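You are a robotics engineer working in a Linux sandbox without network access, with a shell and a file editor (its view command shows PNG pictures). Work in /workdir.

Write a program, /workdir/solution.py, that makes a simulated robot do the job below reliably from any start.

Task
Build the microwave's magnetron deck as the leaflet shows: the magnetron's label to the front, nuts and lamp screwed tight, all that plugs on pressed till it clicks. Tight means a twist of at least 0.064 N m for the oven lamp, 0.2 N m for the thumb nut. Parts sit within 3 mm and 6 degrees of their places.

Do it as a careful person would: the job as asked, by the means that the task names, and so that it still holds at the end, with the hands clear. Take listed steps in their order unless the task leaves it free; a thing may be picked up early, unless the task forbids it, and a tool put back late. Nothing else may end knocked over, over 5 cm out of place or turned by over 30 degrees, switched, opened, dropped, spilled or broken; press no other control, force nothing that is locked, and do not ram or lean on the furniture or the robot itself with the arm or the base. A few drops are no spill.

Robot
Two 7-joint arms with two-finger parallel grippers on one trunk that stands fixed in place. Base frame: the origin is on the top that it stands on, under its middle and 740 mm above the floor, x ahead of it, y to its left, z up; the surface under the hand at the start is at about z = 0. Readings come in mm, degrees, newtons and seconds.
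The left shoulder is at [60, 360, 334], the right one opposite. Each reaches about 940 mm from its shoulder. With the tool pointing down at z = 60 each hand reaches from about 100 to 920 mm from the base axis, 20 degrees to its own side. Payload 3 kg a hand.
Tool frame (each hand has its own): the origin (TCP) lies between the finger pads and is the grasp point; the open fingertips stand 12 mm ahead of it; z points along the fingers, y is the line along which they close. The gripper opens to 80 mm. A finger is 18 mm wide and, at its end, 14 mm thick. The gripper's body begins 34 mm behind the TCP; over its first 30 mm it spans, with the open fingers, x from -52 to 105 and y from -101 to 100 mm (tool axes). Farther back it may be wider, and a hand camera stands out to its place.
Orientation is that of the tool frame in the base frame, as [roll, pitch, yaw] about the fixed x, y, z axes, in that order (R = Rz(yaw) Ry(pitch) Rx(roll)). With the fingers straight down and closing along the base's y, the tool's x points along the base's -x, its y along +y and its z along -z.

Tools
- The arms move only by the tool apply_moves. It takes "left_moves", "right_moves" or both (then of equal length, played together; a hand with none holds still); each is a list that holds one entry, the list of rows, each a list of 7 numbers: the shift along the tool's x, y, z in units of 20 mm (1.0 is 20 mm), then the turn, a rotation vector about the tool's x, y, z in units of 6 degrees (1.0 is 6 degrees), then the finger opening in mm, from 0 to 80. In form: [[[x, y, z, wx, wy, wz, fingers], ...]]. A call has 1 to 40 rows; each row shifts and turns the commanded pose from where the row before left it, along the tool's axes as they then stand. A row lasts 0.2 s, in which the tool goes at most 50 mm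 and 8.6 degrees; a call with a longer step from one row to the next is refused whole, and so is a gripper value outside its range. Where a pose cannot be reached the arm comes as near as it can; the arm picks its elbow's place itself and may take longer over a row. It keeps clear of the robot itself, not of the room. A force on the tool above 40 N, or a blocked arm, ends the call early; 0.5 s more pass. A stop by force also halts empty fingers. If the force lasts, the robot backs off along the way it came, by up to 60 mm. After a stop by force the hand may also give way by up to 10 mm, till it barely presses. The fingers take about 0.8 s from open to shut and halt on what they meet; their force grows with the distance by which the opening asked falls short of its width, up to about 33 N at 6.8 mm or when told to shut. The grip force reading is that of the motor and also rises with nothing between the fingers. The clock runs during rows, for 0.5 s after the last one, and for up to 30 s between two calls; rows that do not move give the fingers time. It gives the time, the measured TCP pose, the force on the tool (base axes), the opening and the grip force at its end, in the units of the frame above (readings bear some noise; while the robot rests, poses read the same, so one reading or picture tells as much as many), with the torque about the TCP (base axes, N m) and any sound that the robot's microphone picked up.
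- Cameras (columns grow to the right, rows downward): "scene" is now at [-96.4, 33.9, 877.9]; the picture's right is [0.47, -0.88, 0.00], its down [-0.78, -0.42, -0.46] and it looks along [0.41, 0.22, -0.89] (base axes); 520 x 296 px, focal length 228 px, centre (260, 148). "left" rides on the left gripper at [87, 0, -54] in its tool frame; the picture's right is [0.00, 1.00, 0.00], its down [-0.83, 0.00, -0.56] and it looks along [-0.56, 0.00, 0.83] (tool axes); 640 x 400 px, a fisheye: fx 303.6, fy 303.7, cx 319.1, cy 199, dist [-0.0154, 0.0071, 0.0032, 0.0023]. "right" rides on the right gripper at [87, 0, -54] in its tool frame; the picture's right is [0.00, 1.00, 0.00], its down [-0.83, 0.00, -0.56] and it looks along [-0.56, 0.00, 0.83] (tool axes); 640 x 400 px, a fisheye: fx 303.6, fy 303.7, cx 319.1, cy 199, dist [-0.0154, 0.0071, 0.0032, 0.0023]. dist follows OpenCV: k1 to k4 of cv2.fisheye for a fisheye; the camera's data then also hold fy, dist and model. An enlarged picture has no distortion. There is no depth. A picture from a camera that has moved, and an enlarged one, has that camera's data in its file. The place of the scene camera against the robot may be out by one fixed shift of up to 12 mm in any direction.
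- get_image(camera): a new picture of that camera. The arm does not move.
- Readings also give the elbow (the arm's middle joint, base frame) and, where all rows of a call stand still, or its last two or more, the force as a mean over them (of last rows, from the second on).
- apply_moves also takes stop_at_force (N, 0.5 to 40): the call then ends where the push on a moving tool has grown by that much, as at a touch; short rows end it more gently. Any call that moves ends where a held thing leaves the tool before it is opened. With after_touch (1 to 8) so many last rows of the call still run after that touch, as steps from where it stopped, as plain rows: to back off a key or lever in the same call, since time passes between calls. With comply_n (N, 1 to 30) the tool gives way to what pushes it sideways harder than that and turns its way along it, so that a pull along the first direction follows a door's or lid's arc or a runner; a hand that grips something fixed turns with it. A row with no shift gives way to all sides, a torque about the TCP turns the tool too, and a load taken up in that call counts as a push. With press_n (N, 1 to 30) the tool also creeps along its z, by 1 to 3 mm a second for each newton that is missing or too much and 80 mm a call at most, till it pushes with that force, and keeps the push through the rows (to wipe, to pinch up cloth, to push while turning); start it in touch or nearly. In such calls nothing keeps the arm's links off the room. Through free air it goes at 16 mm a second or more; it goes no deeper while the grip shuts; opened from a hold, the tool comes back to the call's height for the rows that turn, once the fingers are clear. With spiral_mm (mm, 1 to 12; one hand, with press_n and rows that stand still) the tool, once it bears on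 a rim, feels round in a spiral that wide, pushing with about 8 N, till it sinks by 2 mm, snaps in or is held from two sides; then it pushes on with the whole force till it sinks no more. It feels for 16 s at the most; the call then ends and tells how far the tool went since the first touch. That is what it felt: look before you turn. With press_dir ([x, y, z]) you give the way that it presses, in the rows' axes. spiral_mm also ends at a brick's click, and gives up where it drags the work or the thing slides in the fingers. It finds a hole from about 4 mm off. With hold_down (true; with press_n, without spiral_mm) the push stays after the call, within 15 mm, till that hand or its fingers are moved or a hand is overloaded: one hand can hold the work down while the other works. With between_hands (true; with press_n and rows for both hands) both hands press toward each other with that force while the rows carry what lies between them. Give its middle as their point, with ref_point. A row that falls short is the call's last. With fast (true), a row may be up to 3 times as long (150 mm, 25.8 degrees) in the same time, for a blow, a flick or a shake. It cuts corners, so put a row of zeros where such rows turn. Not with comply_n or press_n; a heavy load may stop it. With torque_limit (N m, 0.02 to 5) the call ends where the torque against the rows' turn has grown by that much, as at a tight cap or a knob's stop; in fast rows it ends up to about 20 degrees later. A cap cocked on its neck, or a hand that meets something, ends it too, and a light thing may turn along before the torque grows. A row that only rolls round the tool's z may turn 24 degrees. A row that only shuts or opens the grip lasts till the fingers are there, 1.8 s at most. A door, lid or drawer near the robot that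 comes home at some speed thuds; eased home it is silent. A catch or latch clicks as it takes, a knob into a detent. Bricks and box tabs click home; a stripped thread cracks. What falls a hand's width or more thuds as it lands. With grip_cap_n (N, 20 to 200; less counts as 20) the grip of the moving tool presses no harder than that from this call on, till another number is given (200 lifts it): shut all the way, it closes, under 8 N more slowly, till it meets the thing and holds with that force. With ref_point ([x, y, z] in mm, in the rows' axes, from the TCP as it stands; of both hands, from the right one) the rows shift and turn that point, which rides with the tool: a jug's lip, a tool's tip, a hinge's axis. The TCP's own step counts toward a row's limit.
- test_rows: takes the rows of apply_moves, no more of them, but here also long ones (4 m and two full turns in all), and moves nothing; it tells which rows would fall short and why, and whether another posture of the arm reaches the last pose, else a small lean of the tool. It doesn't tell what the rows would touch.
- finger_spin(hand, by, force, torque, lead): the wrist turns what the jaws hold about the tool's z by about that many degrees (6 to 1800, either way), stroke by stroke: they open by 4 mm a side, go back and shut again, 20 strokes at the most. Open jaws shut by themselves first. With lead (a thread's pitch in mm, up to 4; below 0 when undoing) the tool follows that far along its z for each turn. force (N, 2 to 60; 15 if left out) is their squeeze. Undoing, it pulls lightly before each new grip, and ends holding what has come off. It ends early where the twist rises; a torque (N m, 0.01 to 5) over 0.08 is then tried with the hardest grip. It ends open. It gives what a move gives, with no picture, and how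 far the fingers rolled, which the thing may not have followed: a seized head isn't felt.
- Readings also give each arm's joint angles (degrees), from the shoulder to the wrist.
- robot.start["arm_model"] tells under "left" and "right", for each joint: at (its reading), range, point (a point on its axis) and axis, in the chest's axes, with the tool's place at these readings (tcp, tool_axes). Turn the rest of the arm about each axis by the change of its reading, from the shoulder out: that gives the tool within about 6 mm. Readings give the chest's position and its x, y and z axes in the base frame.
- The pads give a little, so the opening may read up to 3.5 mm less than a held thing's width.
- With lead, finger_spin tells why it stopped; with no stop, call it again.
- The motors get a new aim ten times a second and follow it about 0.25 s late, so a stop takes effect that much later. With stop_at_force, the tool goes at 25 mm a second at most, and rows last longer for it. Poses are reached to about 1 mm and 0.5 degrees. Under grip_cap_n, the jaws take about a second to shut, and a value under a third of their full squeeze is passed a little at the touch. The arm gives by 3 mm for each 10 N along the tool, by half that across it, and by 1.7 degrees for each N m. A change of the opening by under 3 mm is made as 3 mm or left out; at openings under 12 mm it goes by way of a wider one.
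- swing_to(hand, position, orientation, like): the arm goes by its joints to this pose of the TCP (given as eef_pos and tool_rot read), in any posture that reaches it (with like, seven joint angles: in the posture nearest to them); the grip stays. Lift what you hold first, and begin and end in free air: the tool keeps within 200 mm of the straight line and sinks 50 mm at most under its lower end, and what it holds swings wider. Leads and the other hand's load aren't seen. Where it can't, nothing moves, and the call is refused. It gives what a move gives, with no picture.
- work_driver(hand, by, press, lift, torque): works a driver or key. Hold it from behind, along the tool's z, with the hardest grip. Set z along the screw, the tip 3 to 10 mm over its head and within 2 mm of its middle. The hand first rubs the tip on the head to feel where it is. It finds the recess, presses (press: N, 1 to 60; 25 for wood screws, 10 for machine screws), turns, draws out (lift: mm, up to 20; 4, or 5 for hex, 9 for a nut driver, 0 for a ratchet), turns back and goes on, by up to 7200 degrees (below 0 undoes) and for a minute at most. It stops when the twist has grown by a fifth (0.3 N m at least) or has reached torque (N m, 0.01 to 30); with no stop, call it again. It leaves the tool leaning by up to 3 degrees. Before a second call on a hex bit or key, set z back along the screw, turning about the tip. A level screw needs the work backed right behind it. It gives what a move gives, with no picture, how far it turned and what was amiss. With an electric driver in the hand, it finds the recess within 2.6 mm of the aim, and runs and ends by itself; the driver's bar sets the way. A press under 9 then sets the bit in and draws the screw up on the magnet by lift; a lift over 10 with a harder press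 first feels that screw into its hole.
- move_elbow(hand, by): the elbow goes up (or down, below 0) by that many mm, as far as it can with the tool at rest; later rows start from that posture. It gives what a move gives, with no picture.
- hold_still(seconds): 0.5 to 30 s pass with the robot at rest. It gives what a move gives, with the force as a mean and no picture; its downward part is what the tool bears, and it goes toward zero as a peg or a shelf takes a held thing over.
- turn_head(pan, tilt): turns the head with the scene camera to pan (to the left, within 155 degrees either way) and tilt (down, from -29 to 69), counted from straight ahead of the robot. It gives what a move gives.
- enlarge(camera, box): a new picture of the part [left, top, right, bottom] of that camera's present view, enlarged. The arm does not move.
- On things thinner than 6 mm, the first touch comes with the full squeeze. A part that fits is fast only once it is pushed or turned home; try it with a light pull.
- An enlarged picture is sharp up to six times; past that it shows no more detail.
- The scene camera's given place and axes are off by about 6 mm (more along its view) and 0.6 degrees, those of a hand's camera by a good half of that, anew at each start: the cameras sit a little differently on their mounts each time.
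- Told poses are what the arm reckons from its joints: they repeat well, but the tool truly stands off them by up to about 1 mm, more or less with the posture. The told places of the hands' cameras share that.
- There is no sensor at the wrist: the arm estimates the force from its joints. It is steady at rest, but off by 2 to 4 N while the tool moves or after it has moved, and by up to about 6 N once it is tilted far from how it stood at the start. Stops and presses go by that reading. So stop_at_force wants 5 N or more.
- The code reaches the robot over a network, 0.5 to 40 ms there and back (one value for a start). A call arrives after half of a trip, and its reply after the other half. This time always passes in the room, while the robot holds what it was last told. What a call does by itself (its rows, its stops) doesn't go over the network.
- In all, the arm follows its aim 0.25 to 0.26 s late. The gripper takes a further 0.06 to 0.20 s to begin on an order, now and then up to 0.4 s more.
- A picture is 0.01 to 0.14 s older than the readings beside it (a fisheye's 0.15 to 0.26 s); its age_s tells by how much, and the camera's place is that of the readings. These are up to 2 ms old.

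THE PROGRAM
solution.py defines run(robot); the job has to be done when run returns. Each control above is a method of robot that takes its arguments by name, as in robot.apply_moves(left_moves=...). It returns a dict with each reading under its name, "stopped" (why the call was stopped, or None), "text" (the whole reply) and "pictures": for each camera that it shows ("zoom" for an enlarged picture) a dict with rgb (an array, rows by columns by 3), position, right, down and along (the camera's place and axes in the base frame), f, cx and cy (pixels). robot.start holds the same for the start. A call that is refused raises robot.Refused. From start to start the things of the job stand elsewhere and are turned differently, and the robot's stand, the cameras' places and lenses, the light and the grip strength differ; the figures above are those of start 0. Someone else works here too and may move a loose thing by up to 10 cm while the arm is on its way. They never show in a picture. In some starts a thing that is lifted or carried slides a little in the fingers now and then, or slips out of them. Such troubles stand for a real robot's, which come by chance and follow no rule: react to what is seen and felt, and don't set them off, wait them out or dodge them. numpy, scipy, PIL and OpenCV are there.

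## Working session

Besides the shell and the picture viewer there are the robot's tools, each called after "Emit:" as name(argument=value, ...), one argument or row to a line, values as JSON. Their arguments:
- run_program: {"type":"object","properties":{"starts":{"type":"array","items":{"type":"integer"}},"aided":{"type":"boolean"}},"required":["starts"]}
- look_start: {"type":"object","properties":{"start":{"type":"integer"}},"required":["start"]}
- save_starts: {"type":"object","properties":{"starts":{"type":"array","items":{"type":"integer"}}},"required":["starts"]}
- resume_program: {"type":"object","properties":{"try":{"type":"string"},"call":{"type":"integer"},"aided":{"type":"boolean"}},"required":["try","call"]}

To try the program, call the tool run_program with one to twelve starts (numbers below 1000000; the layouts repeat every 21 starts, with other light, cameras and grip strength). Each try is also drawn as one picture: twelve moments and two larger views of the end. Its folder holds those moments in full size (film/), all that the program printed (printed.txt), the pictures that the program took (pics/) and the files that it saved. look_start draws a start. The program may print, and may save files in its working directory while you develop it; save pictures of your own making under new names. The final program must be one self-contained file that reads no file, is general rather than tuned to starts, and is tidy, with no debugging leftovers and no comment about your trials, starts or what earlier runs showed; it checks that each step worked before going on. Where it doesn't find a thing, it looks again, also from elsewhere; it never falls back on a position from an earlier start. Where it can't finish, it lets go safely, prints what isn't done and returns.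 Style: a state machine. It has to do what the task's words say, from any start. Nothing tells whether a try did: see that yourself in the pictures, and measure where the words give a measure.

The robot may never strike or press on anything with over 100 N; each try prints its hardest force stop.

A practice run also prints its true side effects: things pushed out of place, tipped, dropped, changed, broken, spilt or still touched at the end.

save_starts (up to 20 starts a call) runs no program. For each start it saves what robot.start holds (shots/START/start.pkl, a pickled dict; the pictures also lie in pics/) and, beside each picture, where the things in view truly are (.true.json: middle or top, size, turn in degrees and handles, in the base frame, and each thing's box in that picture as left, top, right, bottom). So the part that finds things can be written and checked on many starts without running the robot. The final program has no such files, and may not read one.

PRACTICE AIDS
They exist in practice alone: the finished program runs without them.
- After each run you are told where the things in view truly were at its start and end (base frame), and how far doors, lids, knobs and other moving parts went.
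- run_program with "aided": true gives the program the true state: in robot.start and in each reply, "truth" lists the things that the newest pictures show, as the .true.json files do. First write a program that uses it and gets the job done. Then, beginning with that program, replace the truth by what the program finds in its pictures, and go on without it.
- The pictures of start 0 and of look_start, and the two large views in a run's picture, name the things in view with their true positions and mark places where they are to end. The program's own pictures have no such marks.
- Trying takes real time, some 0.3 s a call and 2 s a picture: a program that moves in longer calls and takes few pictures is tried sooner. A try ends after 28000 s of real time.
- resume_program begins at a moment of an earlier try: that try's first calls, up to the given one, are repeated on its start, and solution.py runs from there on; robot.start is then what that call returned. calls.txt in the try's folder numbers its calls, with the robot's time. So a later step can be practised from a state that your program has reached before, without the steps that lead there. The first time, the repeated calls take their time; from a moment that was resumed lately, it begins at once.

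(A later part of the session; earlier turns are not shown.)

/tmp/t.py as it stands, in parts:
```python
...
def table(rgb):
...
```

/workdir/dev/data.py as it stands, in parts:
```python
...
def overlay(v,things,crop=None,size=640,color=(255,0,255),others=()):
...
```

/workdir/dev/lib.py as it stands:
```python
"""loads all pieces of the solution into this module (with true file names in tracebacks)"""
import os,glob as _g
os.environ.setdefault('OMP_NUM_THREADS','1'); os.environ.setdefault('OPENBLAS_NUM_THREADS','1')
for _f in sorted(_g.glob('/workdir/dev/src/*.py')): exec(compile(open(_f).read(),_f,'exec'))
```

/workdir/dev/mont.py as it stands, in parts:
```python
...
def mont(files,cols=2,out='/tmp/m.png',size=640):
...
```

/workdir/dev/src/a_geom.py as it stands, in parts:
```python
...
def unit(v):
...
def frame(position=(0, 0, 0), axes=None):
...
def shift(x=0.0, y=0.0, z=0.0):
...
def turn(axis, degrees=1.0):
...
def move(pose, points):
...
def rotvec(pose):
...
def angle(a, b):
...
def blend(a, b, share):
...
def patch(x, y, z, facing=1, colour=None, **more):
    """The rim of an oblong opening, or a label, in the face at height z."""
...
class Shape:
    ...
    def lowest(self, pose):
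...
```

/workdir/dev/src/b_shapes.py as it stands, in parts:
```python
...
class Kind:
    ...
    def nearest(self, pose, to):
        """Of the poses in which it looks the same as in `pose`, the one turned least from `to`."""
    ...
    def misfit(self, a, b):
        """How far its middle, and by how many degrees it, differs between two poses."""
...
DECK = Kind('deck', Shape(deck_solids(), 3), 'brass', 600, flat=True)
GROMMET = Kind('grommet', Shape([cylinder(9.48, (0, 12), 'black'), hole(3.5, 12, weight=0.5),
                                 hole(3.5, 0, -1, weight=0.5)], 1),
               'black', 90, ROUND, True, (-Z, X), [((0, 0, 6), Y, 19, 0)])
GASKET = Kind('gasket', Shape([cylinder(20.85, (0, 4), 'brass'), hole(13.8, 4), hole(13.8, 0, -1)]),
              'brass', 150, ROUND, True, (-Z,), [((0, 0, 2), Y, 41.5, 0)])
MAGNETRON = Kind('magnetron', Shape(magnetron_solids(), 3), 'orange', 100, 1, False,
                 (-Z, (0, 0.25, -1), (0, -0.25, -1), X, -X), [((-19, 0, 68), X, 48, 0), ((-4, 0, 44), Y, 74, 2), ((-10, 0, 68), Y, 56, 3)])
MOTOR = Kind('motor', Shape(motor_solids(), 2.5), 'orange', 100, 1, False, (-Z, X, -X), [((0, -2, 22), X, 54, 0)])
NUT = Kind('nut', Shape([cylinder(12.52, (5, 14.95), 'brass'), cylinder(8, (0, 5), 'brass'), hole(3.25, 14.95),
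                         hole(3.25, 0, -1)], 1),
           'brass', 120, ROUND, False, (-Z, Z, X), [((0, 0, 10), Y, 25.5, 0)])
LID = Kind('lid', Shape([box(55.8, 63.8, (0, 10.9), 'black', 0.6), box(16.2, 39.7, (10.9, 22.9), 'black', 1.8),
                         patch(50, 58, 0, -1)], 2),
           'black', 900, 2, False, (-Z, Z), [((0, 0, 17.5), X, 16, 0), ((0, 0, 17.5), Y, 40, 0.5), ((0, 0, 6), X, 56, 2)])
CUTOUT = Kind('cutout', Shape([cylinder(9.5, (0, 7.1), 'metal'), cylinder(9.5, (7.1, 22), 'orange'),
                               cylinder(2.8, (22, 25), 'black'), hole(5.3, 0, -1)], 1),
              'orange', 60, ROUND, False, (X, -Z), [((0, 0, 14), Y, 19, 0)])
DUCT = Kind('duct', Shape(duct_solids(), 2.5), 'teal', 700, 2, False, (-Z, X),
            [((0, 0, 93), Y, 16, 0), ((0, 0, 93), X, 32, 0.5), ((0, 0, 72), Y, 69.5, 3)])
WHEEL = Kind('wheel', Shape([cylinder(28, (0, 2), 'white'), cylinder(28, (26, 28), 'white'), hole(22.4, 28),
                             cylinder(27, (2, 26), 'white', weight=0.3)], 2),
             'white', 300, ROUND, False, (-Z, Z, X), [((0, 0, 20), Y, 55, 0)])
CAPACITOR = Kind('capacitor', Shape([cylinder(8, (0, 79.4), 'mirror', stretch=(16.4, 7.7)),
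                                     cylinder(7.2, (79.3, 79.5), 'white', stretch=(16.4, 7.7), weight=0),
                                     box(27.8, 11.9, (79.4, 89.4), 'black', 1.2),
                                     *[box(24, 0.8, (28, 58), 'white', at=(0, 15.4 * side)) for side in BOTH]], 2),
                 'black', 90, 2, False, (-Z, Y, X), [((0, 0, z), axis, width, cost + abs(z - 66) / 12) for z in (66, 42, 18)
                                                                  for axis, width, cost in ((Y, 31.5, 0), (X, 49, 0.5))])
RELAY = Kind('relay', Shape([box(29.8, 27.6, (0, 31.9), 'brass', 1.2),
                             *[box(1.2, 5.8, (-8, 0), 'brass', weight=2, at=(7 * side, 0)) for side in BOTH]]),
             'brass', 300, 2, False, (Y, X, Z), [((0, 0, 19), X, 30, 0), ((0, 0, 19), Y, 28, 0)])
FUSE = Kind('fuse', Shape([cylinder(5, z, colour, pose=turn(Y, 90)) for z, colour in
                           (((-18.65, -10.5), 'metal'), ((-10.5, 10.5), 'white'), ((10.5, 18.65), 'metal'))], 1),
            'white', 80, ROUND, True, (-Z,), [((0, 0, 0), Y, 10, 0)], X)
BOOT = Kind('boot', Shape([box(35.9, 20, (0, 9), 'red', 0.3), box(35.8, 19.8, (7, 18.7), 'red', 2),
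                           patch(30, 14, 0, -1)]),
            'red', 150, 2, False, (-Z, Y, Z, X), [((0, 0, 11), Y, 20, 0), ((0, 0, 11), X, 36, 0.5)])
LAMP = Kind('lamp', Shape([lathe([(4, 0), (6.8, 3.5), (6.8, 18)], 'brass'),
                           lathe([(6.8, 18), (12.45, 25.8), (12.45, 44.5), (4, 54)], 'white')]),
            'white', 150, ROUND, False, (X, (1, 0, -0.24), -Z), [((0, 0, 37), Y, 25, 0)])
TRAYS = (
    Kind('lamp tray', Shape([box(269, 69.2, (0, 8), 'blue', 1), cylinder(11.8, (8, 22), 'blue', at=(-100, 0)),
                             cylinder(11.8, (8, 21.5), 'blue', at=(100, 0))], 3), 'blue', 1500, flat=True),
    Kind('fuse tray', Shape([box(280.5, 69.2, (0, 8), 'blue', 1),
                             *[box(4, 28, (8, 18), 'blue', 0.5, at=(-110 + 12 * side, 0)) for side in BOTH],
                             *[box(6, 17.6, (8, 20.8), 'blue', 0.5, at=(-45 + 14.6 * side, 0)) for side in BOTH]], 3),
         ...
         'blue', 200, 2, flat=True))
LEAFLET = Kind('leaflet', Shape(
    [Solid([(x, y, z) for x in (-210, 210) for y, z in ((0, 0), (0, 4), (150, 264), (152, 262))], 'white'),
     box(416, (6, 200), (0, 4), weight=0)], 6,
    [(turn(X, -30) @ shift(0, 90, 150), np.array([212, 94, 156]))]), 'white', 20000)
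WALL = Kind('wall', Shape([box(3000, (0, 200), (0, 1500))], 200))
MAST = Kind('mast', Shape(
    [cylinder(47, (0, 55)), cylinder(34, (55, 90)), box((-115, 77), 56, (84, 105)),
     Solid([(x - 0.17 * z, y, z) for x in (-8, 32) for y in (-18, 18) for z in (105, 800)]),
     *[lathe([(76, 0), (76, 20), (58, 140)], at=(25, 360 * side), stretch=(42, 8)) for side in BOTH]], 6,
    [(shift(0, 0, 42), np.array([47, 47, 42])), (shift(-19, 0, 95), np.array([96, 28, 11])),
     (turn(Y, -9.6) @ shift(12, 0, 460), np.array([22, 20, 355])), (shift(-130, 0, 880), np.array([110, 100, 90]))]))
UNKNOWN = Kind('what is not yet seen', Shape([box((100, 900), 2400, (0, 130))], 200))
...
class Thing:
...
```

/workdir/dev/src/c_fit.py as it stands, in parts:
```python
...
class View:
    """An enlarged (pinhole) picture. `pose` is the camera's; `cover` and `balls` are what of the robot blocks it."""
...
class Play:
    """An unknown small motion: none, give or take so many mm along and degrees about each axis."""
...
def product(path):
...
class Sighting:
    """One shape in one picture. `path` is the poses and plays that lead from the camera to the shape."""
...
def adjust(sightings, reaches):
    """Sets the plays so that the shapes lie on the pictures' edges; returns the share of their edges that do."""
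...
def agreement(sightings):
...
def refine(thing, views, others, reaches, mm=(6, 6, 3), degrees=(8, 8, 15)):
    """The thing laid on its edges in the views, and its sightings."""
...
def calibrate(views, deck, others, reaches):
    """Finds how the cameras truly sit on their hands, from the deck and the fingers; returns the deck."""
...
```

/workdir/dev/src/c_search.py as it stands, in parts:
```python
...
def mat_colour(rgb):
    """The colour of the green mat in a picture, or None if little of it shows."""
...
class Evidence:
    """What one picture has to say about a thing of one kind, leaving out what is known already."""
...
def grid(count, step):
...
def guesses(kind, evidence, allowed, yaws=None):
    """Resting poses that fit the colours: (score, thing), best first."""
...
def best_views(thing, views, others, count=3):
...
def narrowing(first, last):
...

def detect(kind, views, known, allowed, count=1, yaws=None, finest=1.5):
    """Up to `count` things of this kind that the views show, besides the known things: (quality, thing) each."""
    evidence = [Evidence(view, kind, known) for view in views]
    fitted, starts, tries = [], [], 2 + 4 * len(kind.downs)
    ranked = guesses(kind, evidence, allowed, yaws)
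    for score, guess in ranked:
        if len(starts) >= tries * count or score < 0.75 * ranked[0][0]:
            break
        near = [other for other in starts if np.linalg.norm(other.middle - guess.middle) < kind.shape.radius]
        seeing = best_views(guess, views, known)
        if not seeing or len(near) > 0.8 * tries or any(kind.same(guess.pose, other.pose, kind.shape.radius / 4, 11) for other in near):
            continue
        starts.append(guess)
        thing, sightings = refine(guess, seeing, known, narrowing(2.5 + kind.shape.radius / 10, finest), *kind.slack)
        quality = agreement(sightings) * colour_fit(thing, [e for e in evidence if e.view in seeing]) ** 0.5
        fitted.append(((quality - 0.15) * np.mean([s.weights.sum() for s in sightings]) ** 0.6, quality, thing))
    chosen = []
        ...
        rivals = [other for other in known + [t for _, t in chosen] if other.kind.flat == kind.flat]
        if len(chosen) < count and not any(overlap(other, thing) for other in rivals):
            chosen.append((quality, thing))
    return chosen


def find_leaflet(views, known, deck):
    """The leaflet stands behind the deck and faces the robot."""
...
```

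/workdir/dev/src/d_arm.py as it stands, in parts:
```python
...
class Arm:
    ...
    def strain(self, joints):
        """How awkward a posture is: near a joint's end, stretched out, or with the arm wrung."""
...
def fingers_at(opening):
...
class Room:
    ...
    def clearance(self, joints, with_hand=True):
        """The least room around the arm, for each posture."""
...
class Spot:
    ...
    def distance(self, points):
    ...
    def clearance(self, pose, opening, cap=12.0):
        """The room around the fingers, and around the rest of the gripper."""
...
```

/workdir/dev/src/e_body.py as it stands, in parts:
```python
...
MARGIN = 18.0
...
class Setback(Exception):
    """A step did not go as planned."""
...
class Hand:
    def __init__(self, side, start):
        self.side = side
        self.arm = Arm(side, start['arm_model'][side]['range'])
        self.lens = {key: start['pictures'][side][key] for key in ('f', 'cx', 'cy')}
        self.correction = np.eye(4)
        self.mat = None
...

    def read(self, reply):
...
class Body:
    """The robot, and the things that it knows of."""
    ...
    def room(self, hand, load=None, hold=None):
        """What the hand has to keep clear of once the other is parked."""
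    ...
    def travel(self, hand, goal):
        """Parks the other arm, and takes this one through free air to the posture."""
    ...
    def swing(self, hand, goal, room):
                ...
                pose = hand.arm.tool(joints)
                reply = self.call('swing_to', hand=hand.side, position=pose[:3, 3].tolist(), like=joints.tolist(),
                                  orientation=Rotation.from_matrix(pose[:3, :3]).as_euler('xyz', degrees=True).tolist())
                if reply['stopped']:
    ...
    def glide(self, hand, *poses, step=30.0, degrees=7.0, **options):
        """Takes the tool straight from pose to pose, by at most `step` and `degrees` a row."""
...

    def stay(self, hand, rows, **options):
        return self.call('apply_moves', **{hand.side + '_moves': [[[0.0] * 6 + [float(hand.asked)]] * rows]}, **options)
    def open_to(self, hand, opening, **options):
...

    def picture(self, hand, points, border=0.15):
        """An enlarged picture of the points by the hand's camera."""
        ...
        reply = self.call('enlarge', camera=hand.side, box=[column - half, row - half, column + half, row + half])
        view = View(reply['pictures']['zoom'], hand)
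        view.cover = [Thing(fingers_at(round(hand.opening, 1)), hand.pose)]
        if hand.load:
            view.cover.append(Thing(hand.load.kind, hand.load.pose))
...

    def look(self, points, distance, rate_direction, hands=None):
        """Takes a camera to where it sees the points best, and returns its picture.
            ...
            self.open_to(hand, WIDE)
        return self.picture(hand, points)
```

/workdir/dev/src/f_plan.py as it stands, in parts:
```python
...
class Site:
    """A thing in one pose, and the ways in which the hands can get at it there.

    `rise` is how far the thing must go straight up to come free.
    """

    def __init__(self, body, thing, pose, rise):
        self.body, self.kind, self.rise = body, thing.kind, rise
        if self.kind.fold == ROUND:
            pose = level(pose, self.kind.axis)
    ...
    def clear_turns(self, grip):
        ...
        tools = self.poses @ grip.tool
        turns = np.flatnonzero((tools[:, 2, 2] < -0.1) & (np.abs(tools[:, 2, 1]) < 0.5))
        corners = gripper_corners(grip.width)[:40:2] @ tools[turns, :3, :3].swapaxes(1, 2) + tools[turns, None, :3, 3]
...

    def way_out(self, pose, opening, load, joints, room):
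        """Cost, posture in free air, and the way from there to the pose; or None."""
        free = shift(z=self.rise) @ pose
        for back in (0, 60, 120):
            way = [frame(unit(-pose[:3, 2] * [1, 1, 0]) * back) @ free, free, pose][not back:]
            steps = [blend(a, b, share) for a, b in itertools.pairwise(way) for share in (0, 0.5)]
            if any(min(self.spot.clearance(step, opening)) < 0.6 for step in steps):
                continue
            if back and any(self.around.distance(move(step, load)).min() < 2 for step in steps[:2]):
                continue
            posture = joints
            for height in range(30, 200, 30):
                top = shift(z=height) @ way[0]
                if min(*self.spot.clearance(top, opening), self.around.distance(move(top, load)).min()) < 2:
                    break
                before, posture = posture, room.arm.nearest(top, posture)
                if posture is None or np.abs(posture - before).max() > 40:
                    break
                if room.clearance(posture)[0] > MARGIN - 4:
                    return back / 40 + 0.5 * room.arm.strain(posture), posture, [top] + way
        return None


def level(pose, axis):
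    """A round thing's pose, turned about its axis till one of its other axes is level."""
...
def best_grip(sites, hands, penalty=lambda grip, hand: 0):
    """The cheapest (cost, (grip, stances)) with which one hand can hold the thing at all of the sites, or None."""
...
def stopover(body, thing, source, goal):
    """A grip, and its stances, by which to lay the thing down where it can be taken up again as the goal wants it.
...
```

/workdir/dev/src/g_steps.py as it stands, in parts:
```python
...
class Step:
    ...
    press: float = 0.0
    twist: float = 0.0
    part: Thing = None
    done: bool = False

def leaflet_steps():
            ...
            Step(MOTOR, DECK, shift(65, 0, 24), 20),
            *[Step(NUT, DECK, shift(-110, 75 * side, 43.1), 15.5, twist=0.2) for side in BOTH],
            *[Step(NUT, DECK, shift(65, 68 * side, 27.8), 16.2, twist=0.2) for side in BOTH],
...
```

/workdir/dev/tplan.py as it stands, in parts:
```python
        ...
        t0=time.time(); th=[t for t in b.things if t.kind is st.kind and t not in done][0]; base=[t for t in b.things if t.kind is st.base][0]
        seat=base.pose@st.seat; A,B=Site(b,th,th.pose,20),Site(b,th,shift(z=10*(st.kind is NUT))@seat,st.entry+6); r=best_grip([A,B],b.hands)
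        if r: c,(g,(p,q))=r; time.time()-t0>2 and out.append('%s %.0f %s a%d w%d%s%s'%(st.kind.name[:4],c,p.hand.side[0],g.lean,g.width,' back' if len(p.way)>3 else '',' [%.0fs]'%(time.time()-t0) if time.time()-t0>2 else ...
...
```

View /tmp/m.png

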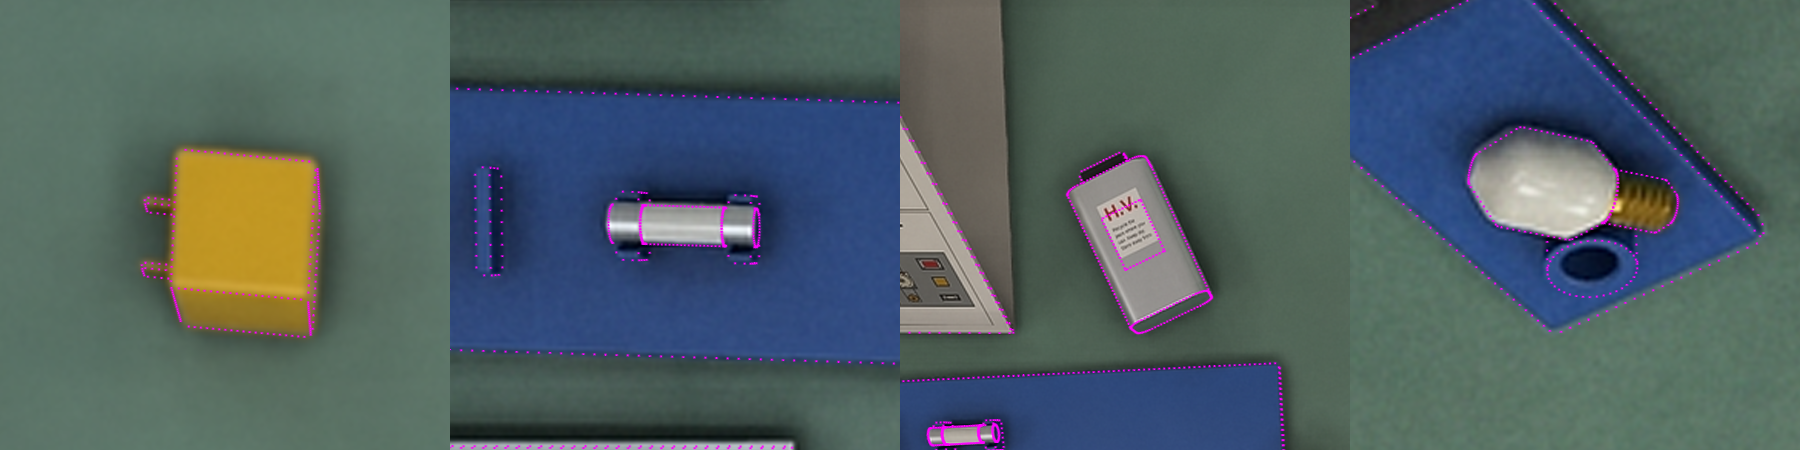

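```bash
cd /workdir/dev; python3 - <<'E'
s=open('src/f_plan.py').read()
a=s.index("    def way_out("); b=s.index("def level(")
s=s[:a]+'''    def way_out(self, pose, opening, load, joints, room):
        """Cost, posture in free air, and the way from there to the pose; or None."""
        free = frame(unit(Z - pose[2, 1] * pose[:3, 1]) * self.rise) @ pose
        if any(min(self.spot.clearance(blend(pose, free, share), opening)) < 0.6 for share in (0.3, 0.6, 1)):
            return None
        backward = unit(-pose[:3, 2] * [1, 1, 0] - 0.01 * X)
        for aside in (0 * X, 60 * backward, -45 * X, 120 * backward, 60 * Y, -60 * Y):
            corner, posture = frame(aside) @ free, joints
            tops = [shift(z=height) @ corner for height in range(30, 200, 30)]
            for pose_on in [blend(free, corner, 0.5), corner][:2 * aside.any()] + tops:
                if min(*self.spot.clearance(pose_on, opening), self.around.distance(move(pose_on, load)).min()) < 2:
                    break
                before, posture = posture, room.arm.nearest(pose_on, posture)
                if posture is None or np.abs(posture - before).max() > 40:
                    break
                if pose_on[2, 3] > corner[2, 3] + 1 and room.clearance(posture)[0] > MARGIN - 4:
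                    return (np.linalg.norm(aside) / 40 + 0.5 * room.arm.strain(posture), posture,
                            [pose_on, *[corner][:int(aside.any())], free, pose])
        return None


'''+s[b:]
s=s.replace("[:2 * aside.any()]","[:2 * int(aside.any())]")
s=s.replace('''    `rise` is how far the thing must go straight up to come free.
    """

    def __init__(self, body, thing, pose, rise):
        self.body, self.kind, self.rise = body, thing.kind, rise
''','''    `rise` is how far the thing must go straight up to come free; `slant` is the sine by which the pads may lean.
    """

    def __init__(self, body, thing, pose, rise, slant=0.1):
        self.body, self.kind, self.rise, self.slant = body, thing.kind, rise, slant
''').replace("np.abs(tools[:, 2, 1]) < 0.5","np.abs(tools[:, 2, 1]) < self.slant")
open('src/f_plan.py','w').write(s)
s=open('tplan.py').read()
s=s.replace("th.pose,20)","th.pose,20,.55)")
open('tplan.py','w').write(s)
s=open('src/b_shapes.py').read()
s=s.replace("box(24, 0.8, (28, 58), 'white'","box(24, 0.8, (35, 64), 'white'")
open('src/b_shapes.py','w').write(s)
s=open('src/c_search.py').read()
s=s.replace("count=1, yaws=None, finest=1.5):","count=1, yaws=None, finest=1.5, hints=()):")
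s=s.replace("""    ranked = guesses(kind, evidence, allowed, yaws)
    for score, guess in ranked:
        if len(starts) >= tries * count or score < 0.75 * ranked[0][0]:
""","""    ranked = guesses(kind, evidence, allowed, yaws)
    for score, guess in [(1, hint) for hint in hints] + ranked:
        if len(starts) >= tries * count or ranked and score < 0.75 * ranked[0][0]:
""")
s=s.replace("""        if len(chosen) < count and not any(""","""        if len(chosen) < count and quality > 0.24 and not any(""")
s=s.replace('''besides the known things: (quality, thing) each."""''','''besides the known things: (quality, thing) each.

    `hints` are things to try first."""''')
open('src/c_search.py','w').write(s)
s=open('src/e_body.py').read()
s=s.replace("""        view = View(reply['pictures']['zoom'], hand)
""","""        view = View(reply['pictures']['zoom'], hand)
        view.slop = slop
""").replace("def picture(self, hand, points, border=0.15):","def picture(self, hand, points, border=0.15, slop=0.6):")
open('src/e_body.py','w').write(s)
E
cat > src/h_job.py <<'E'
# ---------------------------------------------------------------------------
# The job, as a state machine: each state returns the next
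# ---------------------------------------------------------------------------

SURVEY_SPOTS = ((470, 700), (170, 700), (470, 380), (190, 380), (190, 70), (470, 70), (470, -240), (190, -240),
                (170, -560), (470, -560))
PARTS = {MAGNETRON: 1, MOTOR: 1, DUCT: 1, LID: 1, WHEEL: 1, CAPACITOR: 1, RELAY: 1, GASKET: 1, BOOT: 1, LAMP: 1,
         CUTOUT: 1, FUSE: 1, NUT: 4, GROMMET: 2}
TOUCH = 8.0


def from_above(slant, avoided=()):
    """Rates directions to look from: best at this slant, and well away from those already used."""
    return lambda direction: (abs(angle(direction, Z) - slant) / 13
                              + sum(max(0, 55 - angle(direction, used)) / 10 for used in avoided))


def around(centre, radius):
    return centre + radius * np.vstack([X, -X, Y, -Y, Z, -Z])


class Job:
    def __init__(self, robot):
        self.body = Body(robot)
        self.steps = leaflet_steps()
        self.step = self.part = self.hand = self.grip = self.source = self.goal = None
        self.direct = True
        self.views = []
        self.last_seen = None

    def run(self):
        state = self.rise
        while state:
            try:
                state = state()
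            except Setback as setback:
                state = self.after(setback)

    def after(self, setback):
        print('SETBACK', setback)
        raise setback

    # -- What is where

    def others(self, *left_out):
        return [thing for thing in self.body.things if thing not in left_out and thing.kind is not UNKNOWN]

    def base(self, step):
        return self.body.known(step.base)[0]

    def seat(self, step):
        return self.base(step).pose @ step.seat

    def loose(self, kind):
        fitted = [step.part for step in self.steps]
        return [thing for thing in self.body.known(kind) if thing not in fitted]

    def look_round(self, points, distance, count, slant=35, hands=None):
        """Pictures of the points from several sides."""
        views = []
        for _ in range(count):
            used = [view.pose[:3, 3] - points.mean(0) for view in views]
            views.append(self.body.look(points, distance, from_above(slant, used), hands))
        return views

    def take_stock(self, views, kinds):
        """Adds the things of these kinds that are missing and show in the views."""
        body = self.body
        for kind in kinds:
            missing = PARTS.get(kind, 1) - len(body.known(kind))
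            if missing > 0:
                body.things += [thing for _, thing in detect(kind, views, self.others(), body.on_table, missing)]

    # -- States: getting to know the table

    def rise(self):
        """Lifts both hands over everything that may stand on the table."""
        body = self.body
        for hand in body.hands:
            x, _, z = hand.pose[:3, 3]
            body.glide(hand, shift(z=420 - z) @ hand.pose, shift(min(0, 480 - x), 0, 430 - z) @ hand.pose)
        body.things = [Thing(MAST, np.eye(4)), Thing(UNKNOWN, np.eye(4)), Thing(WALL, shift(680) @ turn(Z, -90)),
                       *[Thing(LEAFLET, shift(470, y) @ turn(Z, -90)) for y in (-100, 300)]]
        return self.survey

    def survey(self):
        """Looks over the table, sets the cameras right by the deck, and finds all things."""
        body = self.body
        views = [body.look(grid(3, 63) + [x, y, 5], 500, from_above(0)) for x, y in SURVEY_SPOTS]
        fingers = []
        for hand in body.hands:
            views += [body.look(grid(3, 63) + [300, 0, 5], 500, from_above(0), [hand])] * all(v.hand is not hand for v in views)
            tips = move(hand.pose, list(itertools.product((-9, 9), (-55, 55), (-6, 12))))
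            fingers.append(body.picture(hand, tips, 0.03))
            hand.mat = np.median([mat for view in views if view.hand is hand
                                  for mat in [mat_colour(view.rgb)] if mat is not None], axis=0)
        known = body.known(MAST)
        found = guesses(DECK, [Evidence(view, DECK, known) for view in views], lambda place: 50 < place[0] < 520)
        if not found:
            raise Setback('the deck is not to be seen')
        overhead = best_views(found[0][1], views, known, 4)
        deck, _ = calibrate(fingers + overhead, found[0][1], known, narrowing(20, 4))
        close = []
        for hand in body.hands[::1 if body.active is body.hands[0] else -1]:
            used = []
            for x in (-110, 110, 0):
                points = move(deck.pose, grid(1, 100) + [x, 0, 45])
                close.append(body.look(points, 340, from_above(35, used), [hand]))
                used.append(close[-1].pose[:3, 3] - points.mean(0))
        for reaches in (narrowing(9, 3), narrowing(2.5, 0.7)):
            deck, agreed = calibrate(fingers + overhead + close, deck, known, reaches)
        if agreed < 0.35:
            raise Setback('the deck is not made out')
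        _, leaflet = find_leaflet(views, known + [deck], deck)
        body.things = known + [deck, leaflet, Thing(WALL, leaflet.pose @ shift(y=207))]
        views += close
        self.take_stock(views, [NUT_TRAY])
        for _ in LONG_TRAYS:
            found = [entry for kind in LONG_TRAYS if not body.known(kind)
                     for entry in detect(kind, views, self.others(), body.on_table, yaws=np.arange(-126, -53, 12.0))]
            body.things += [max(found, key=lambda entry: entry[0])[1]] if found else []
        self.take_stock(views, [*PARTS, STAND])
        return self.choose

    def choose(self):
        """Turns to the first step that is not done, and to a part for it."""
        self.step = next((step for step in self.steps if not step.done), None)
        if self.step is None:
            return self.finish
        parts = self.loose(self.step.kind)
        if not parts:
            return self.search
        seat = self.seat(self.step)[:3, 3]
        self.part = min(parts, key=lambda part: np.linalg.norm(part.middle - seat))
        return self.study

    def study(self):
        """Takes a close look at the part from two sides."""
        part, body = self.part, self.body
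        radius = part.kind.shape.radius
        self.views = self.look_round(np.vstack([move(part.pose, part.kind.shape.outline)]), 200 + radius, 2, border=25)
        found = detect(part.kind, self.views, self.others(part), lambda place: np.linalg.norm(place - part.middle) < radius + 30,
                       finest=0.9, hints=[part])
        if not found:
            body.things.remove(part)
            self.last_seen = part.middle
            return self.search
        print('  study %.2f' % found[0][0], np.round(part.kind.misfit(part.pose, found[0][1].pose), 1), part.middle.round())
        part.pose = found[0][1].pose
        sunk = part.kind.shape.lowest(part.pose)
        part.pose = shift(z=max(0, -sunk)) @ part.pose
        return self.plan

    def search(self):
        raise Setback('search')

    # -- States: taking a part to its seat

    def plan(self):
        """Chooses the hand and the grip; if none serves at both ends, a place to lay the part down on the way."""
        body, part, step = self.body, self.part, self.step
        source = Site(body, part, part.pose, 20, 0.55)
        goal = Site(body, part, shift(z=step.start) @ self.seat(step), step.entry - step.start + 6)
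        plan = best_grip([source, goal], body.hands)
        self.direct = plan is not None
        plan = plan or stopover(body, part, source, goal)
        if plan is None:
            raise Setback(f'no way to take up the {part.kind.name}')
        self.grip, (self.source, self.goal) = plan[1]
        self.hand = self.source.hand
        print('  plan %.1f' % plan[0], self.hand.side, 'lean', self.grip.lean, 'width', self.grip.width, 'direct', self.direct)
        return self.pick

    def track(self, thing, view, reach):
        """The thing's pose by this new view and the earlier ones, or None if it is not where it was."""
        others = self.others(thing)
        alone, sightings = refine(thing, [view], others, narrowing(reach, 0.9), 1.5, 3)
        seen = agreement(sightings)
        self.views.append(view)
        found, sightings = refine(alone, self.views, others, (1.5, 1, 0.7), 1.5, 3)
        print('  track %.2f %.2f' % (seen, agreement(sightings)), (found.middle - thing.middle).round(2), np.round(thing.kind.misfit(found.pose, thing.pose), 1))
        return found.pose if seen > 0.25 else None

    def pick(self):
        """Goes down to the part, looking on the way, grips it and lifts it."""
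        body, hand, part, stance = self.body, self.hand, self.part, self.source
        body.travel(hand, stance.joints)
        body.open_to(hand, stance.opening)
        at = stance.at
        for stretch in ([], stance.way[1:-1]):
            offset = frame(at[:3, 3] - stance.at[:3, 3])
            if stretch:
                body.feel(hand, *[offset @ pose for pose in stretch])
            view = body.picture(hand, move(part.pose, part.kind.shape.corners), 0.3, slop=0.1)
            pose = self.track(part, view, 3.5)
            if pose is None:
                body.glide(hand, *stance.way[-2::-1][:len(stretch) + 1] if stretch else [stance.way[0]])
                return self.study
            part.pose, at = pose, part.kind.nearest(pose, at)
        tool = at @ self.grip.tool
        lift = stance.way[-2] @ inv(stance.way[-1])
        body.feel(hand, lift @ tool, tool)
        body.open_to(hand, 0)
        print('  gripped %.1f of %.1f' % (hand.opening, self.grip.width), np.round(gap(hand.pose, tool), 2))
        if abs(hand.opening + 1 - self.grip.width) > 4.5:
            raise Setback('the grip missed')
        hand.load, hand.hold = part, inv(hand.pose) @ at
        body.glide(hand, lift @ tool, step=5)
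        body.glide(hand, *stance.way[-3::-1], step=15)
        return self.aim if self.direct else self.set_down

    def sight_load(self, views, base=None):
        """Finds how the part lies in the fingers and, in the same views, where its base is."""
        hand, part = self.hand, self.part
        middle = frame(move(hand.hold, part.kind.shape.centre))
        slip, others = Play((1.0, 0.4, 0.7), (1.5, 5, 1.5)), self.others(part, base)
        held = [Sighting(view, part.kind.shape, [inv(view.pose) @ view.cover[0].pose, slip, hand.hold], (), view.cover[1])
                for view in views[-1:]]
        agreed = adjust(held, narrowing(2.5, 0.6))
        print('  in hand %.2f' % agreed, slip.offset().round(2))
        hand.hold = slip.pose @ hand.hold
        part.pose = hand.pose @ hand.hold
        if base:
            found, sightings = refine(base, views, others, narrowing(2.5, 0.6), 1.0, 0.2 if base.kind is DECK else 1)
            print('  base %.2f' % agreement(sightings), (move(found.pose @ self.step.seat, 0 * X) - self.seat(self.step)[:3, 3]).round(2), rotvec(found.pose @ inv(base.pose)).round(2))
            return found.pose

    def aim(self):
        """Carries the part over its seat and lines it up by sight."""
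        body, hand, part, step, stance = self.body, self.hand, self.part, self.step, self.goal
        body.travel(hand, stance.joints)
        views, at = [], shift(z=-step.start) @ stance.at
        for stretch in ([], stance.way[1:-2] + [None]):
            if stretch:
                body.feel(hand, *stretch[:-1], shift(z=step.entry + 5) @ at @ inv(hand.hold))
            seat = move(at, part.kind.shape.corners)
            points = np.vstack([move(part.pose, part.kind.shape.corners), seat, around(at[:3, 3], 25)])
            views.append(body.picture(hand, points, 0.1, slop=0.1))
            at = part.kind.nearest(self.sight_load(views, self.base(step)) @ step.seat, at)
        self.target = at
        return self.insert

    def height(self):
        """How far the part in the hand is over its seat."""
        return float(self.part.pose[2, 3] - self.target[2, 3])

    def insert(self):
        """Lowers the part onto its seat."""
        body, hand, step = self.body, self.hand, self.step
        tool = self.target @ inv(hand.hold)
        body.glide(hand, shift(z=step.entry + 3) @ tool, step=2, degrees=1)
        body.stay(hand, 2)
        print('  off', (hand.pose[:3, 3] - tool[:3, 3]).round(2), rotvec(hand.pose @ inv(tool)).round(2))
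        reply = body.glide(hand, shift(z=-2) @ tool, step=1.2, stop_at_force=TOUCH)
        print('  down to %.1f' % self.height(), reply['stopped'], hand.force.round(1), reply.get('sound'))
        if self.height() > 1 or step.press:
            down = (-Z @ hand.pose[:3, :3]).tolist()
            reply = body.stay(hand, 6, press_n=step.press or 12, press_dir=down)
            print('  pressed to %.1f' % self.height(), reply['stopped'], hand.force.round(1), reply.get('sound'))
        return self.let_go

    def let_go(self):
        body, hand, stance = self.body, self.hand, self.goal
        body.open_to(hand, stance.opening)
        hand.load = None
        body.glide(hand, shift(z=stance.way[-2][2, 3] - hand.pose[2, 3]) @ hand.pose, step=5)
        self.views = [body.picture(hand, move(self.part.pose, self.part.kind.shape.corners), 0.4, slop=0.1)]
        body.glide(hand, *stance.way[-3::-1], step=15)
        return self.check if self.direct else self.study

    def set_down(self):
        """Lays the part on the table."""
        body, hand, stance = self.body, self.hand, self.goal
        body.travel(hand, stance.joints)
        self.sight_load([body.picture(hand, move(self.part.pose, self.part.kind.shape.corners), 0.2)])
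        tool = stance.at @ inv(hand.hold)
        body.feel(hand, *stance.way[1:-2], shift(z=6) @ tool)
        body.glide(hand, shift(z=-1) @ tool, step=1.2, stop_at_force=6)
        return self.let_go

    def check(self):
        body, hand, part, step = self.body, self.hand, self.part, self.step
        points = np.vstack([move(part.pose, part.kind.shape.corners), around(part.middle, 40)])
        self.views.append(body.picture(hand, points, 0.2, slop=0.1))
        found, sightings = refine(part, self.views, self.others(part), narrowing(3, 0.7), 2, 3)
        base, _ = refine(self.base(step), self.views, self.others(self.base(step)), narrowing(2.5, 0.6), 1.0, 0.2)
        relative = inv(base.pose @ step.seat) @ found.pose
        relative = part.kind.nearest(relative, np.eye(4))
        print('  check %.2f' % agreement(sightings), relative[:3, 3].round(1), rotvec(relative).round(1))
        part.pose = self.seat(step) @ relative
        step.part, step.done = part, True
        return self.choose

    def finish(self):
        return None


def run(robot):
    Job(robot).run()
E
python3 - <<'E'
s=open('/workdir/dev/src/h_job.py').read()
s=s.replace("slant=35, hands=None):","slant=35, border=0):").replace("from_above(slant, used), hands))","from_above(slant, used), border=border))")
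s=s.replace("self.look_round(np.vstack([move(part.pose, part.kind.shape.outline)]), 200 + radius, 2, border=25)","self.look_round(move(part.pose, part.kind.shape.outline), 200 + radius, 2, border=0.1 + 12 / radius)")
s=s.replace("""            views += [body.look(grid(3, 63) + [300, 0, 5], 500, from_above(0), [hand])] * all(v.hand is not hand for v in views)
""","""            if all(view.hand is not hand for view in views):
                views.append(body.look(grid(3, 63) + [300, 0, 5], 500, from_above(0), [hand]))
""")
open('/workdir/dev/src/h_job.py','w').write(s)
s=open('/workdir/dev/src/e_body.py').read()
s=s.replace("rate_direction, hands=None):","rate_direction, hands=None, border=0.15):").replace("return self.picture(hand, points)","return self.picture(hand, points, border)")
s=s.replace('''    def stay(self''','''    def feel(self, hand, *poses):
        """Glides slowly through what should be free air."""
        reply = self.glide(hand, *poses, step=5, degrees=2, stop_at_force=10)
        if reply['stopped']:
            raise Setback(f'the hand met something: {reply["stopped"]}')

    def stay(self''')
open('/workdir/dev/src/e_body.py','w').write(s)
s=open('/workdir/dev/src/g_steps.py').read()
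s=s.replace("    twist: float = 0.0\n","    twist: float = 0.0\n    start: float = 0.0\n").replace("twist=0.2)","twist=0.2, start=10)")
open('/workdir/dev/src/g_steps.py','w').write(s)
s=open('/workdir/dev/src/b_shapes.py').read()
s=s.replace("LEAFLET = Kind","LONG_TRAYS, NUT_TRAY, STAND = TRAYS[:2], TRAYS[2], TRAYS[3]\nLEAFLET = Kind")
open('/workdir/dev/src/b_shapes.py','w').write(s)
E
cat > harness.py <<'E'
"""dev wrapper: logs, checkpoints (ck/NN.pkl at each choose), pictures with overlays; resumes by time_s"""
import sys,time,pickle,os,glob,traceback,json
import lib
from lib import *
KINDS={k.name:k for k in vars(lib).values() if isinstance(k,Kind)}; KINDS.update({k.name:k for k in TRAYS})
class P(pickle.Pickler):
    def persistent_id(s,o):
        if isinstance(o,Kind): return ('f',[k for k in np.arange(0,810)/10 if False] or float(o.shape.solids[0].points[:,1].max()*-2)) if o.name=='fingers' else ('k',o.name)
        if isinstance(o,Hand): return ('h',o.side)
class U(pickle.Unpickler):
    def persistent_load(s,p): return KINDS[p[1]] if p[0]=='k' else fingers_at(round(p[1],1)) if p[0]=='f' else s.hands[p[1]]
def dump(o,f):
    with open(f,'wb') as h: P(h).dump(o)
class HH: pass
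def load(f,hands=None):
    u=U(open(f,'rb'))
    if hands is None:
        hands={s:HH() for s in('left','right')}
        for s,(c,m) in pickle.load(open(os.path.dirname(f)+'/../hands.pkl','rb')).items(): hands[s].correction,hands[s].mat,hands[s].side=c,m,s
    u.hands=hands; return u.load()
class Stop(Exception): pass
def drive(robot,stop=lambda job,state:False,patch=None,resume=None):
    out=sys.stdout; sys.stdout=open('log.txt','w',buffering=1); os.makedirs('ck',exist_ok=True); os.makedirs('v',exist_ok=True)
    np.set_printoptions(suppress=True,linewidth=200)
    t=robot.start['time_s']; saved=None
    if t>0:
        fs=[f for f in sorted(glob.glob('/workdir/runs/*/ck/*_%.2f.pkl'%t)) if not resume or resume in f]
        st=pickle.load(open('/workdir/shots/1/start.pkl','rb')); robot_start=dict(robot.start); 
        lens=pickle.load(open(os.path.dirname(fs[-1])+'/../lens.pkl','rb')); robot_start.update(lens)
        class R:
            start=robot_start
            def __getattr__(s,n): return getattr(robot,n)
        job=Job(R()); b=job.body; saved=load(fs[-1],{h.side:h for h in b.hands}); print('resumed',fs[-1])
        for h in b.hands: vars(h).update(saved['hands'][h.side])
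        b.things,b.active=saved['things'],saved['active']; fresh=job.steps; vars(job).update(saved['job'])
        for a,n in zip(job.steps,fresh):
            for k,v in vars(n).items():
                if k not in('part','done','tries') or not hasattr(a,k): setattr(a,k,v)
    else:
        job=Job(robot); b=job.body; lens=dict(arm_model=robot.start['arm_model'],pictures={s:{k:robot.start['pictures'][s][k] for k in('f','cx','cy')} for s in('left','right')})
    pickle.dump(lens,open('lens.pkl','wb'))
    call=b.call; clock=[t,0]; texts=open('texts.txt','w',buffering=1)
    def c(n,**k):
        r=call(n,**k); clock[0]=r.get('time_s',clock[0]); b.reply=r
        extra=[l for l in r['text'].split('\n') if not l.startswith(('left_','right_','time_s','chest','head','truth'))]
        texts.write('%.2f %s %s | %s\n'%(clock[0],n,{a:v for a,v in k.items() if 'moves' not in a and a not in('position','orientation','like')},' / '.join(extra)[:400]))
        return r
    b.call=c; pic=b.picture
    def p(*a,**k):
        v=pic(*a,**k); clock[1]+=1; print('  [v%d]'%clock[1],end=''); dump((v,[Thing(x.kind,x.pose) for x in b.things if x is not v.hand.load]),'v/%d.pkl'%clock[1]); return v
    b.picture=p
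    if patch: patch(job)
    state=getattr(job,saved['state']) if saved else job.rise; t0=time.time(); n=0
    try:
        while state:
            name=state.__name__; n+=1; i=job.steps.index(job.step) if job.step else -1
            pickle.dump({h.side:(h.correction,h.mat) for h in b.hands},open('hands.pkl','wb'))
            if name not in('rise','survey'):
                dump(dict(state=name,things=b.things,active=b.active,job={k:v for k,v in vars(job).items() if k!='body'}|({'views':[]} if name in('choose','study') else {}),hands={h.side:{k:getattr(h,k) for k in('correction','mat','asked','load','hold')} for h in b.hands}),'ck/%03d_%s_%.2f.pkl'%(n,name,clock[0]))
            if name!='choose': print('%s %d %s t=%.2f real %.0f cpu %.0f'%(name,i,job.step.kind.name if job.step else '',clock[0],time.time()-t0,time.process_time()))
            if stop(job,name): break
            try: state=state()
            except Setback as e: state=job.after(e)
    except Exception: traceback.print_exc(file=sys.stdout)
    print('end t=%.2f real %.0f cpu %.0f'%(clock[0],time.time()-t0,time.process_time()))
    sys.stdout=out; return job
E
cat > ../solution.py <<'E'
import sys; sys.path.insert(0,'/workdir/dev')
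import harness
def run(robot): harness.drive(robot,lambda j,s:s=='study' and j.steps.index(j.step)==6)
E
python3 -c "import harness"
```

```text
(no output)
```

Emit:
run_program(
  starts=[1],
  aided=true,
)

```text
start 1: the program ran to its end; ended at 172 s after 110 calls; force stops 0; side effects: none; picture: runs/011_start1/film.png
truly, at the start (base frame, mm): magnetron deck middle [310.0, 58.0, 30.0], turned -94.0 degrees; mesh gasket middle [478.0, 170.0, 19.0], turned -90.0 degrees; magnetron middle [237.0, 381.0, 54.0], turned 84.0 degrees; fan motor middle [321.0, -233.0, 27.0], turned -89.0 degrees; air duct middle [376.0, 514.0, 50.0], turned -159.0 degrees; capacitor middle [572.0, -273.0, 45.0], turned -161.0 degrees; thumb nut middle [259.0, -324.0, 16.0], turned -94.0 degrees; thumb nut middle [236.0, -378.0, 16.0], turned -124.0 degrees; thumb nut middle [318.0, -328.0, 16.0], turned -94.0 degrees; thumb nut middle [314.0, -384.0, 16.0], turned -94.0 degrees; thermal cutout middle [556.0, 458.0, 10.0], turned -16.0 degrees; filter box lid middle [478.0, 245.0, 20.0], turned -90.0 degrees; cartridge fuse middle [479.0, -135.0, 21.0], turned -90.0 degrees; power relay middle [491.0, -185.0, 22.0], turned 37.0 degrees; terminal boot middle [472.0, 24.0, 10.0], turned 83.0 degrees; oven lamp middle [461.0, 345.0, 20.0], turned -62.0 degrees
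truly, at the end (base frame, mm): magnetron deck middle [310.0, 58.0, 30.0], turned -94.0 degrees; mesh gasket middle [478.0, 170.0, 19.0], turned -90.0 degrees; magnetron middle [237.0, 381.0, 54.0], turned 84.0 degrees; fan motor middle [321.0, -233.0, 27.0], turned -89.0 degrees; air duct middle [376.0, 514.0, 50.0], turned -159.0 degrees; capacitor middle [572.0, -273.0, 45.0], turned -161.0 degrees; rubber grommet middle [82.0, -165.0, 6.0], turned -154.0 degrees; thumb nut middle [259.0, -324.0, 16.0], turned -94.0 degrees; thumb nut middle [236.0, -378.0, 16.0], turned -124.0 degrees; thermal cutout middle [556.0, 458.0, 10.0], turned -16.0 degrees; filter box lid middle [478.0, 245.0, 20.0], turned -90.0 degrees; cartridge fuse middle [479.0, -135.0, 21.0], turned -90.0 degrees; power relay middle [491.0, -185.0, 22.0], turned 37.0 degrees; terminal boot middle [472.0, 24.0, 10.0], turned 83.0 degrees; oven lamp middle [461.0, 345.0, 20.0], turned -62.0 degrees; parts board middle [257.0, -352.0, 7.0], turned -94.0 degrees
```

```bash
cd /workdir/runs/011_start1; cat log.txt | cut -c1-220; tail -3 texts.txt; tail -3 calls.txt | cut -c1-200
```

```text
rise -1  t=0.00 real 0 cpu 0
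survey -1  t=3.80 real 4 cpu 0
  [v1]  [v2]  [v3]  [v4]  [v5]  [v6]  [v7]  [v8]  [v9]  [v10]  [v11]  [v12]  [v13]  [v14]  [v15]  [v16]  [v17]  [v18]study 0 grommet t=96.70 real 122 cpu 19
  [v19]  [v20]  study 0.73 [1.  0.4] [ 127. -119.    6.]
plan 0 grommet t=123.70 real 145 cpu 23
  plan 4.5 left lean 0 width 19 direct True
pick 0 grommet t=123.70 real 146 cpu 24
  [v21]  track 0.72 0.70 [ 0.07  0.29 -0.26] [0.4 0.1]
  [v22]  track 0.75 0.70 [0.1  0.04 0.35] [0.4 0. ]
  gripped 16.0 of 19.0 [0.34 0.22]
aim 0 grommet t=143.30 real 167 cpu 24
  [v23]  in hand 0.39 [-0.56 -0.18 -0.16  0.42  0.52  0.  ]
  base 0.79 [ 0.41 -0.36 -0.07] [-0.    0.03 -0.01]
  [v24]  in hand 0.36 [-0.03 -0.09  0.02  0.06 -0.06  0.02]
  base 0.73 [ 0.43 -0.43 -0.03] [-0.01  0.06  0.01]
insert 0 grommet t=149.90 real 178 cpu 24
  off [-0.33  0.28 35.02] [ 0.34 -0.19  0.08]
  down to 0.5 stopped in row 31 (left hand): the force on the tool changed by as much as was asked; the commanded pose now lies on the row's line, as far along as the tool got [ 0.9 -1.3 -1.1] None
let_go 0 grommet t=158.70 real 191 cpu 24
  [v25]check 0 grommet t=164.00 real 197 cpu 24
  [v26]  check 0.79 [ 0.8 -0.  -0.2] [ 0.1 -0.5  0. ]
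study 1 grommet t=165.00 real 199 cpu 24
  [v27]SETBACK swing_to was refused: it found no way there; nothing moved
Traceback (most recent call last):
  File "/workdir/dev/harness.py", line 63, in drive
    except Setback as e: state=job.after(e)
                               ~~~~~~~~~^^^
  File "/workdir/dev/src/h_job.py", line 41, in after
    raise setback
  File "/workdir/dev/harness.py", line 62, in drive
    try: state=state()
               ~~~~~^^
  File "/workdir/dev/src/h_job.py", line 142, in study
    self.views = self.look_round(move(part.pose, part.kind.shape.outline), 200 + radius, 2, border=0.1 + 12 / radius)
                 ~~~~~~~~~~~~~~~^^^^^^^^^^^^^^^^^^^^^^^^^^^^^^^^^^^^^^^^^^^^^^^^^^^^^^^^^^^^^^^^^^^^^^^^^^^^^^^^^^^^^
  File "/workdir/dev/src/h_job.py", line 63, in look_round
    views.append(self.body.look(points, distance, from_above(slant, used), border=border))
                 ~~~~~~~~~~~~~~^^^^^^^^^^^^^^^^^^^^^^^^^^^^^^^^^^^^^^^^^^^^^^^^^^^^^^^^^^
  File "/workdir/dev/src/e_body.py", line 196, in look
    self.travel(hand, joints)
    ~~~~~~~~~~~^^^^^^^^^^^^^^
  File "/workdir/dev/src/e_body.py", line 98, in travel
    self.swing(hand, goal, self.room(hand))
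    ~~~~~~~~~~^^^^^^^^^^^^^^^^^^^^^^^^^^^^^
  File "/workdir/dev/src/e_body.py", line 108, in swing
    reply = self.call('swing_to', hand=hand.side, position=pose[:3, 3].tolist(), like=joints.tolist(),
  File "/workdir/dev/harness.py", line 44, in c
    r=call(n,**k); clock[0]=r.get('time_s',clock[0]); b.reply=r
  File "/workdir/dev/src/e_body.py", line 65, in call
    raise Setback(f'{control} was refused: {refusal}') from None
lib.Setback: swing_to was refused: it found no way there; nothing moved
end t=170.50 real 209 cpu 27
169.50 apply_moves {} | left joints allow a turn about the tool's z of: [220.0, -190.0]
170.50 hold_still {'seconds': 0.5} | 
170.50 enlarge {'camera': 'left', 'box': [263, 105, 373, 215]} | 5.56 times; it has an f, cx and cy of its own
107 169.5 s apply_moves
108 170.5 s hold_still
109 170.5 s enlarge
```

```bash
cd /workdir/dev; cat > sv.py <<'E'
"""sv.py RUN [-s size] [-c cols] [-r] N N.. : pictures of a run with the model overlaid (-r raw)"""
import sys,glob
from harness import *
from data import overlay,mont
a=sys.argv[1:]; run=glob.glob('/workdir/runs/'+a.pop(0)+'*')[0]; size,cols,raw=450,4,False; ims=[]
while a:
    x=a.pop(0)
    if x=='-s': size=int(a.pop(0))
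    elif x=='-c': cols=int(a.pop(0))
    elif x=='-r': raw=not raw
    else:
        v,things=load(f'{run}/v/{x}.pkl'); things=[t for t in things if t.kind not in(UNKNOWN,WALL,MAST)]
        im=overlay(v,[] if raw else things+v.cover,None,size,others=things); cv2.putText(im,x,(4,16),0,.6,(0,255,255),2); ims.append(im)
mont(ims,min(cols,len(ims)),size=size)
E
cat > ck.py <<'E'
"""ck.py RUN [state]: call numbers for checkpoints"""
import sys,glob,os
run=glob.glob('/workdir/runs/'+sys.argv[1]+'*')[0]; calls=[l.split() for l in open(run+'/calls.txt') if l[0].isdigit()]
heads={}
for l in open(run+'/log.txt'):
    if ' t=' in l and not l.startswith('end'): heads[l.split(' t=')[1].split()[0]]=' '.join(l.split(']')[-1].split()[1:3])
print(os.path.basename(run),end=': ')
for f in sorted(glob.glob(run+'/ck/*.pkl')):
    n,*s,t=os.path.basename(f)[:-4].split('_'); s='_'.join(s)
    if s in (sys.argv[2:] or ['choose']): print(s,heads.get(t,''),'->',max([int(c[0]) for c in calls if abs(float(c[1])-float(t))<0.06],default=None),end='; ')
print()
E
python3 ck.py 011; python3 sv.py 011 19 20 21 22 23 24 25 26
```

```text
011_start1: choose 0 grommet -> 69; choose 1 grommet -> 105; 
```

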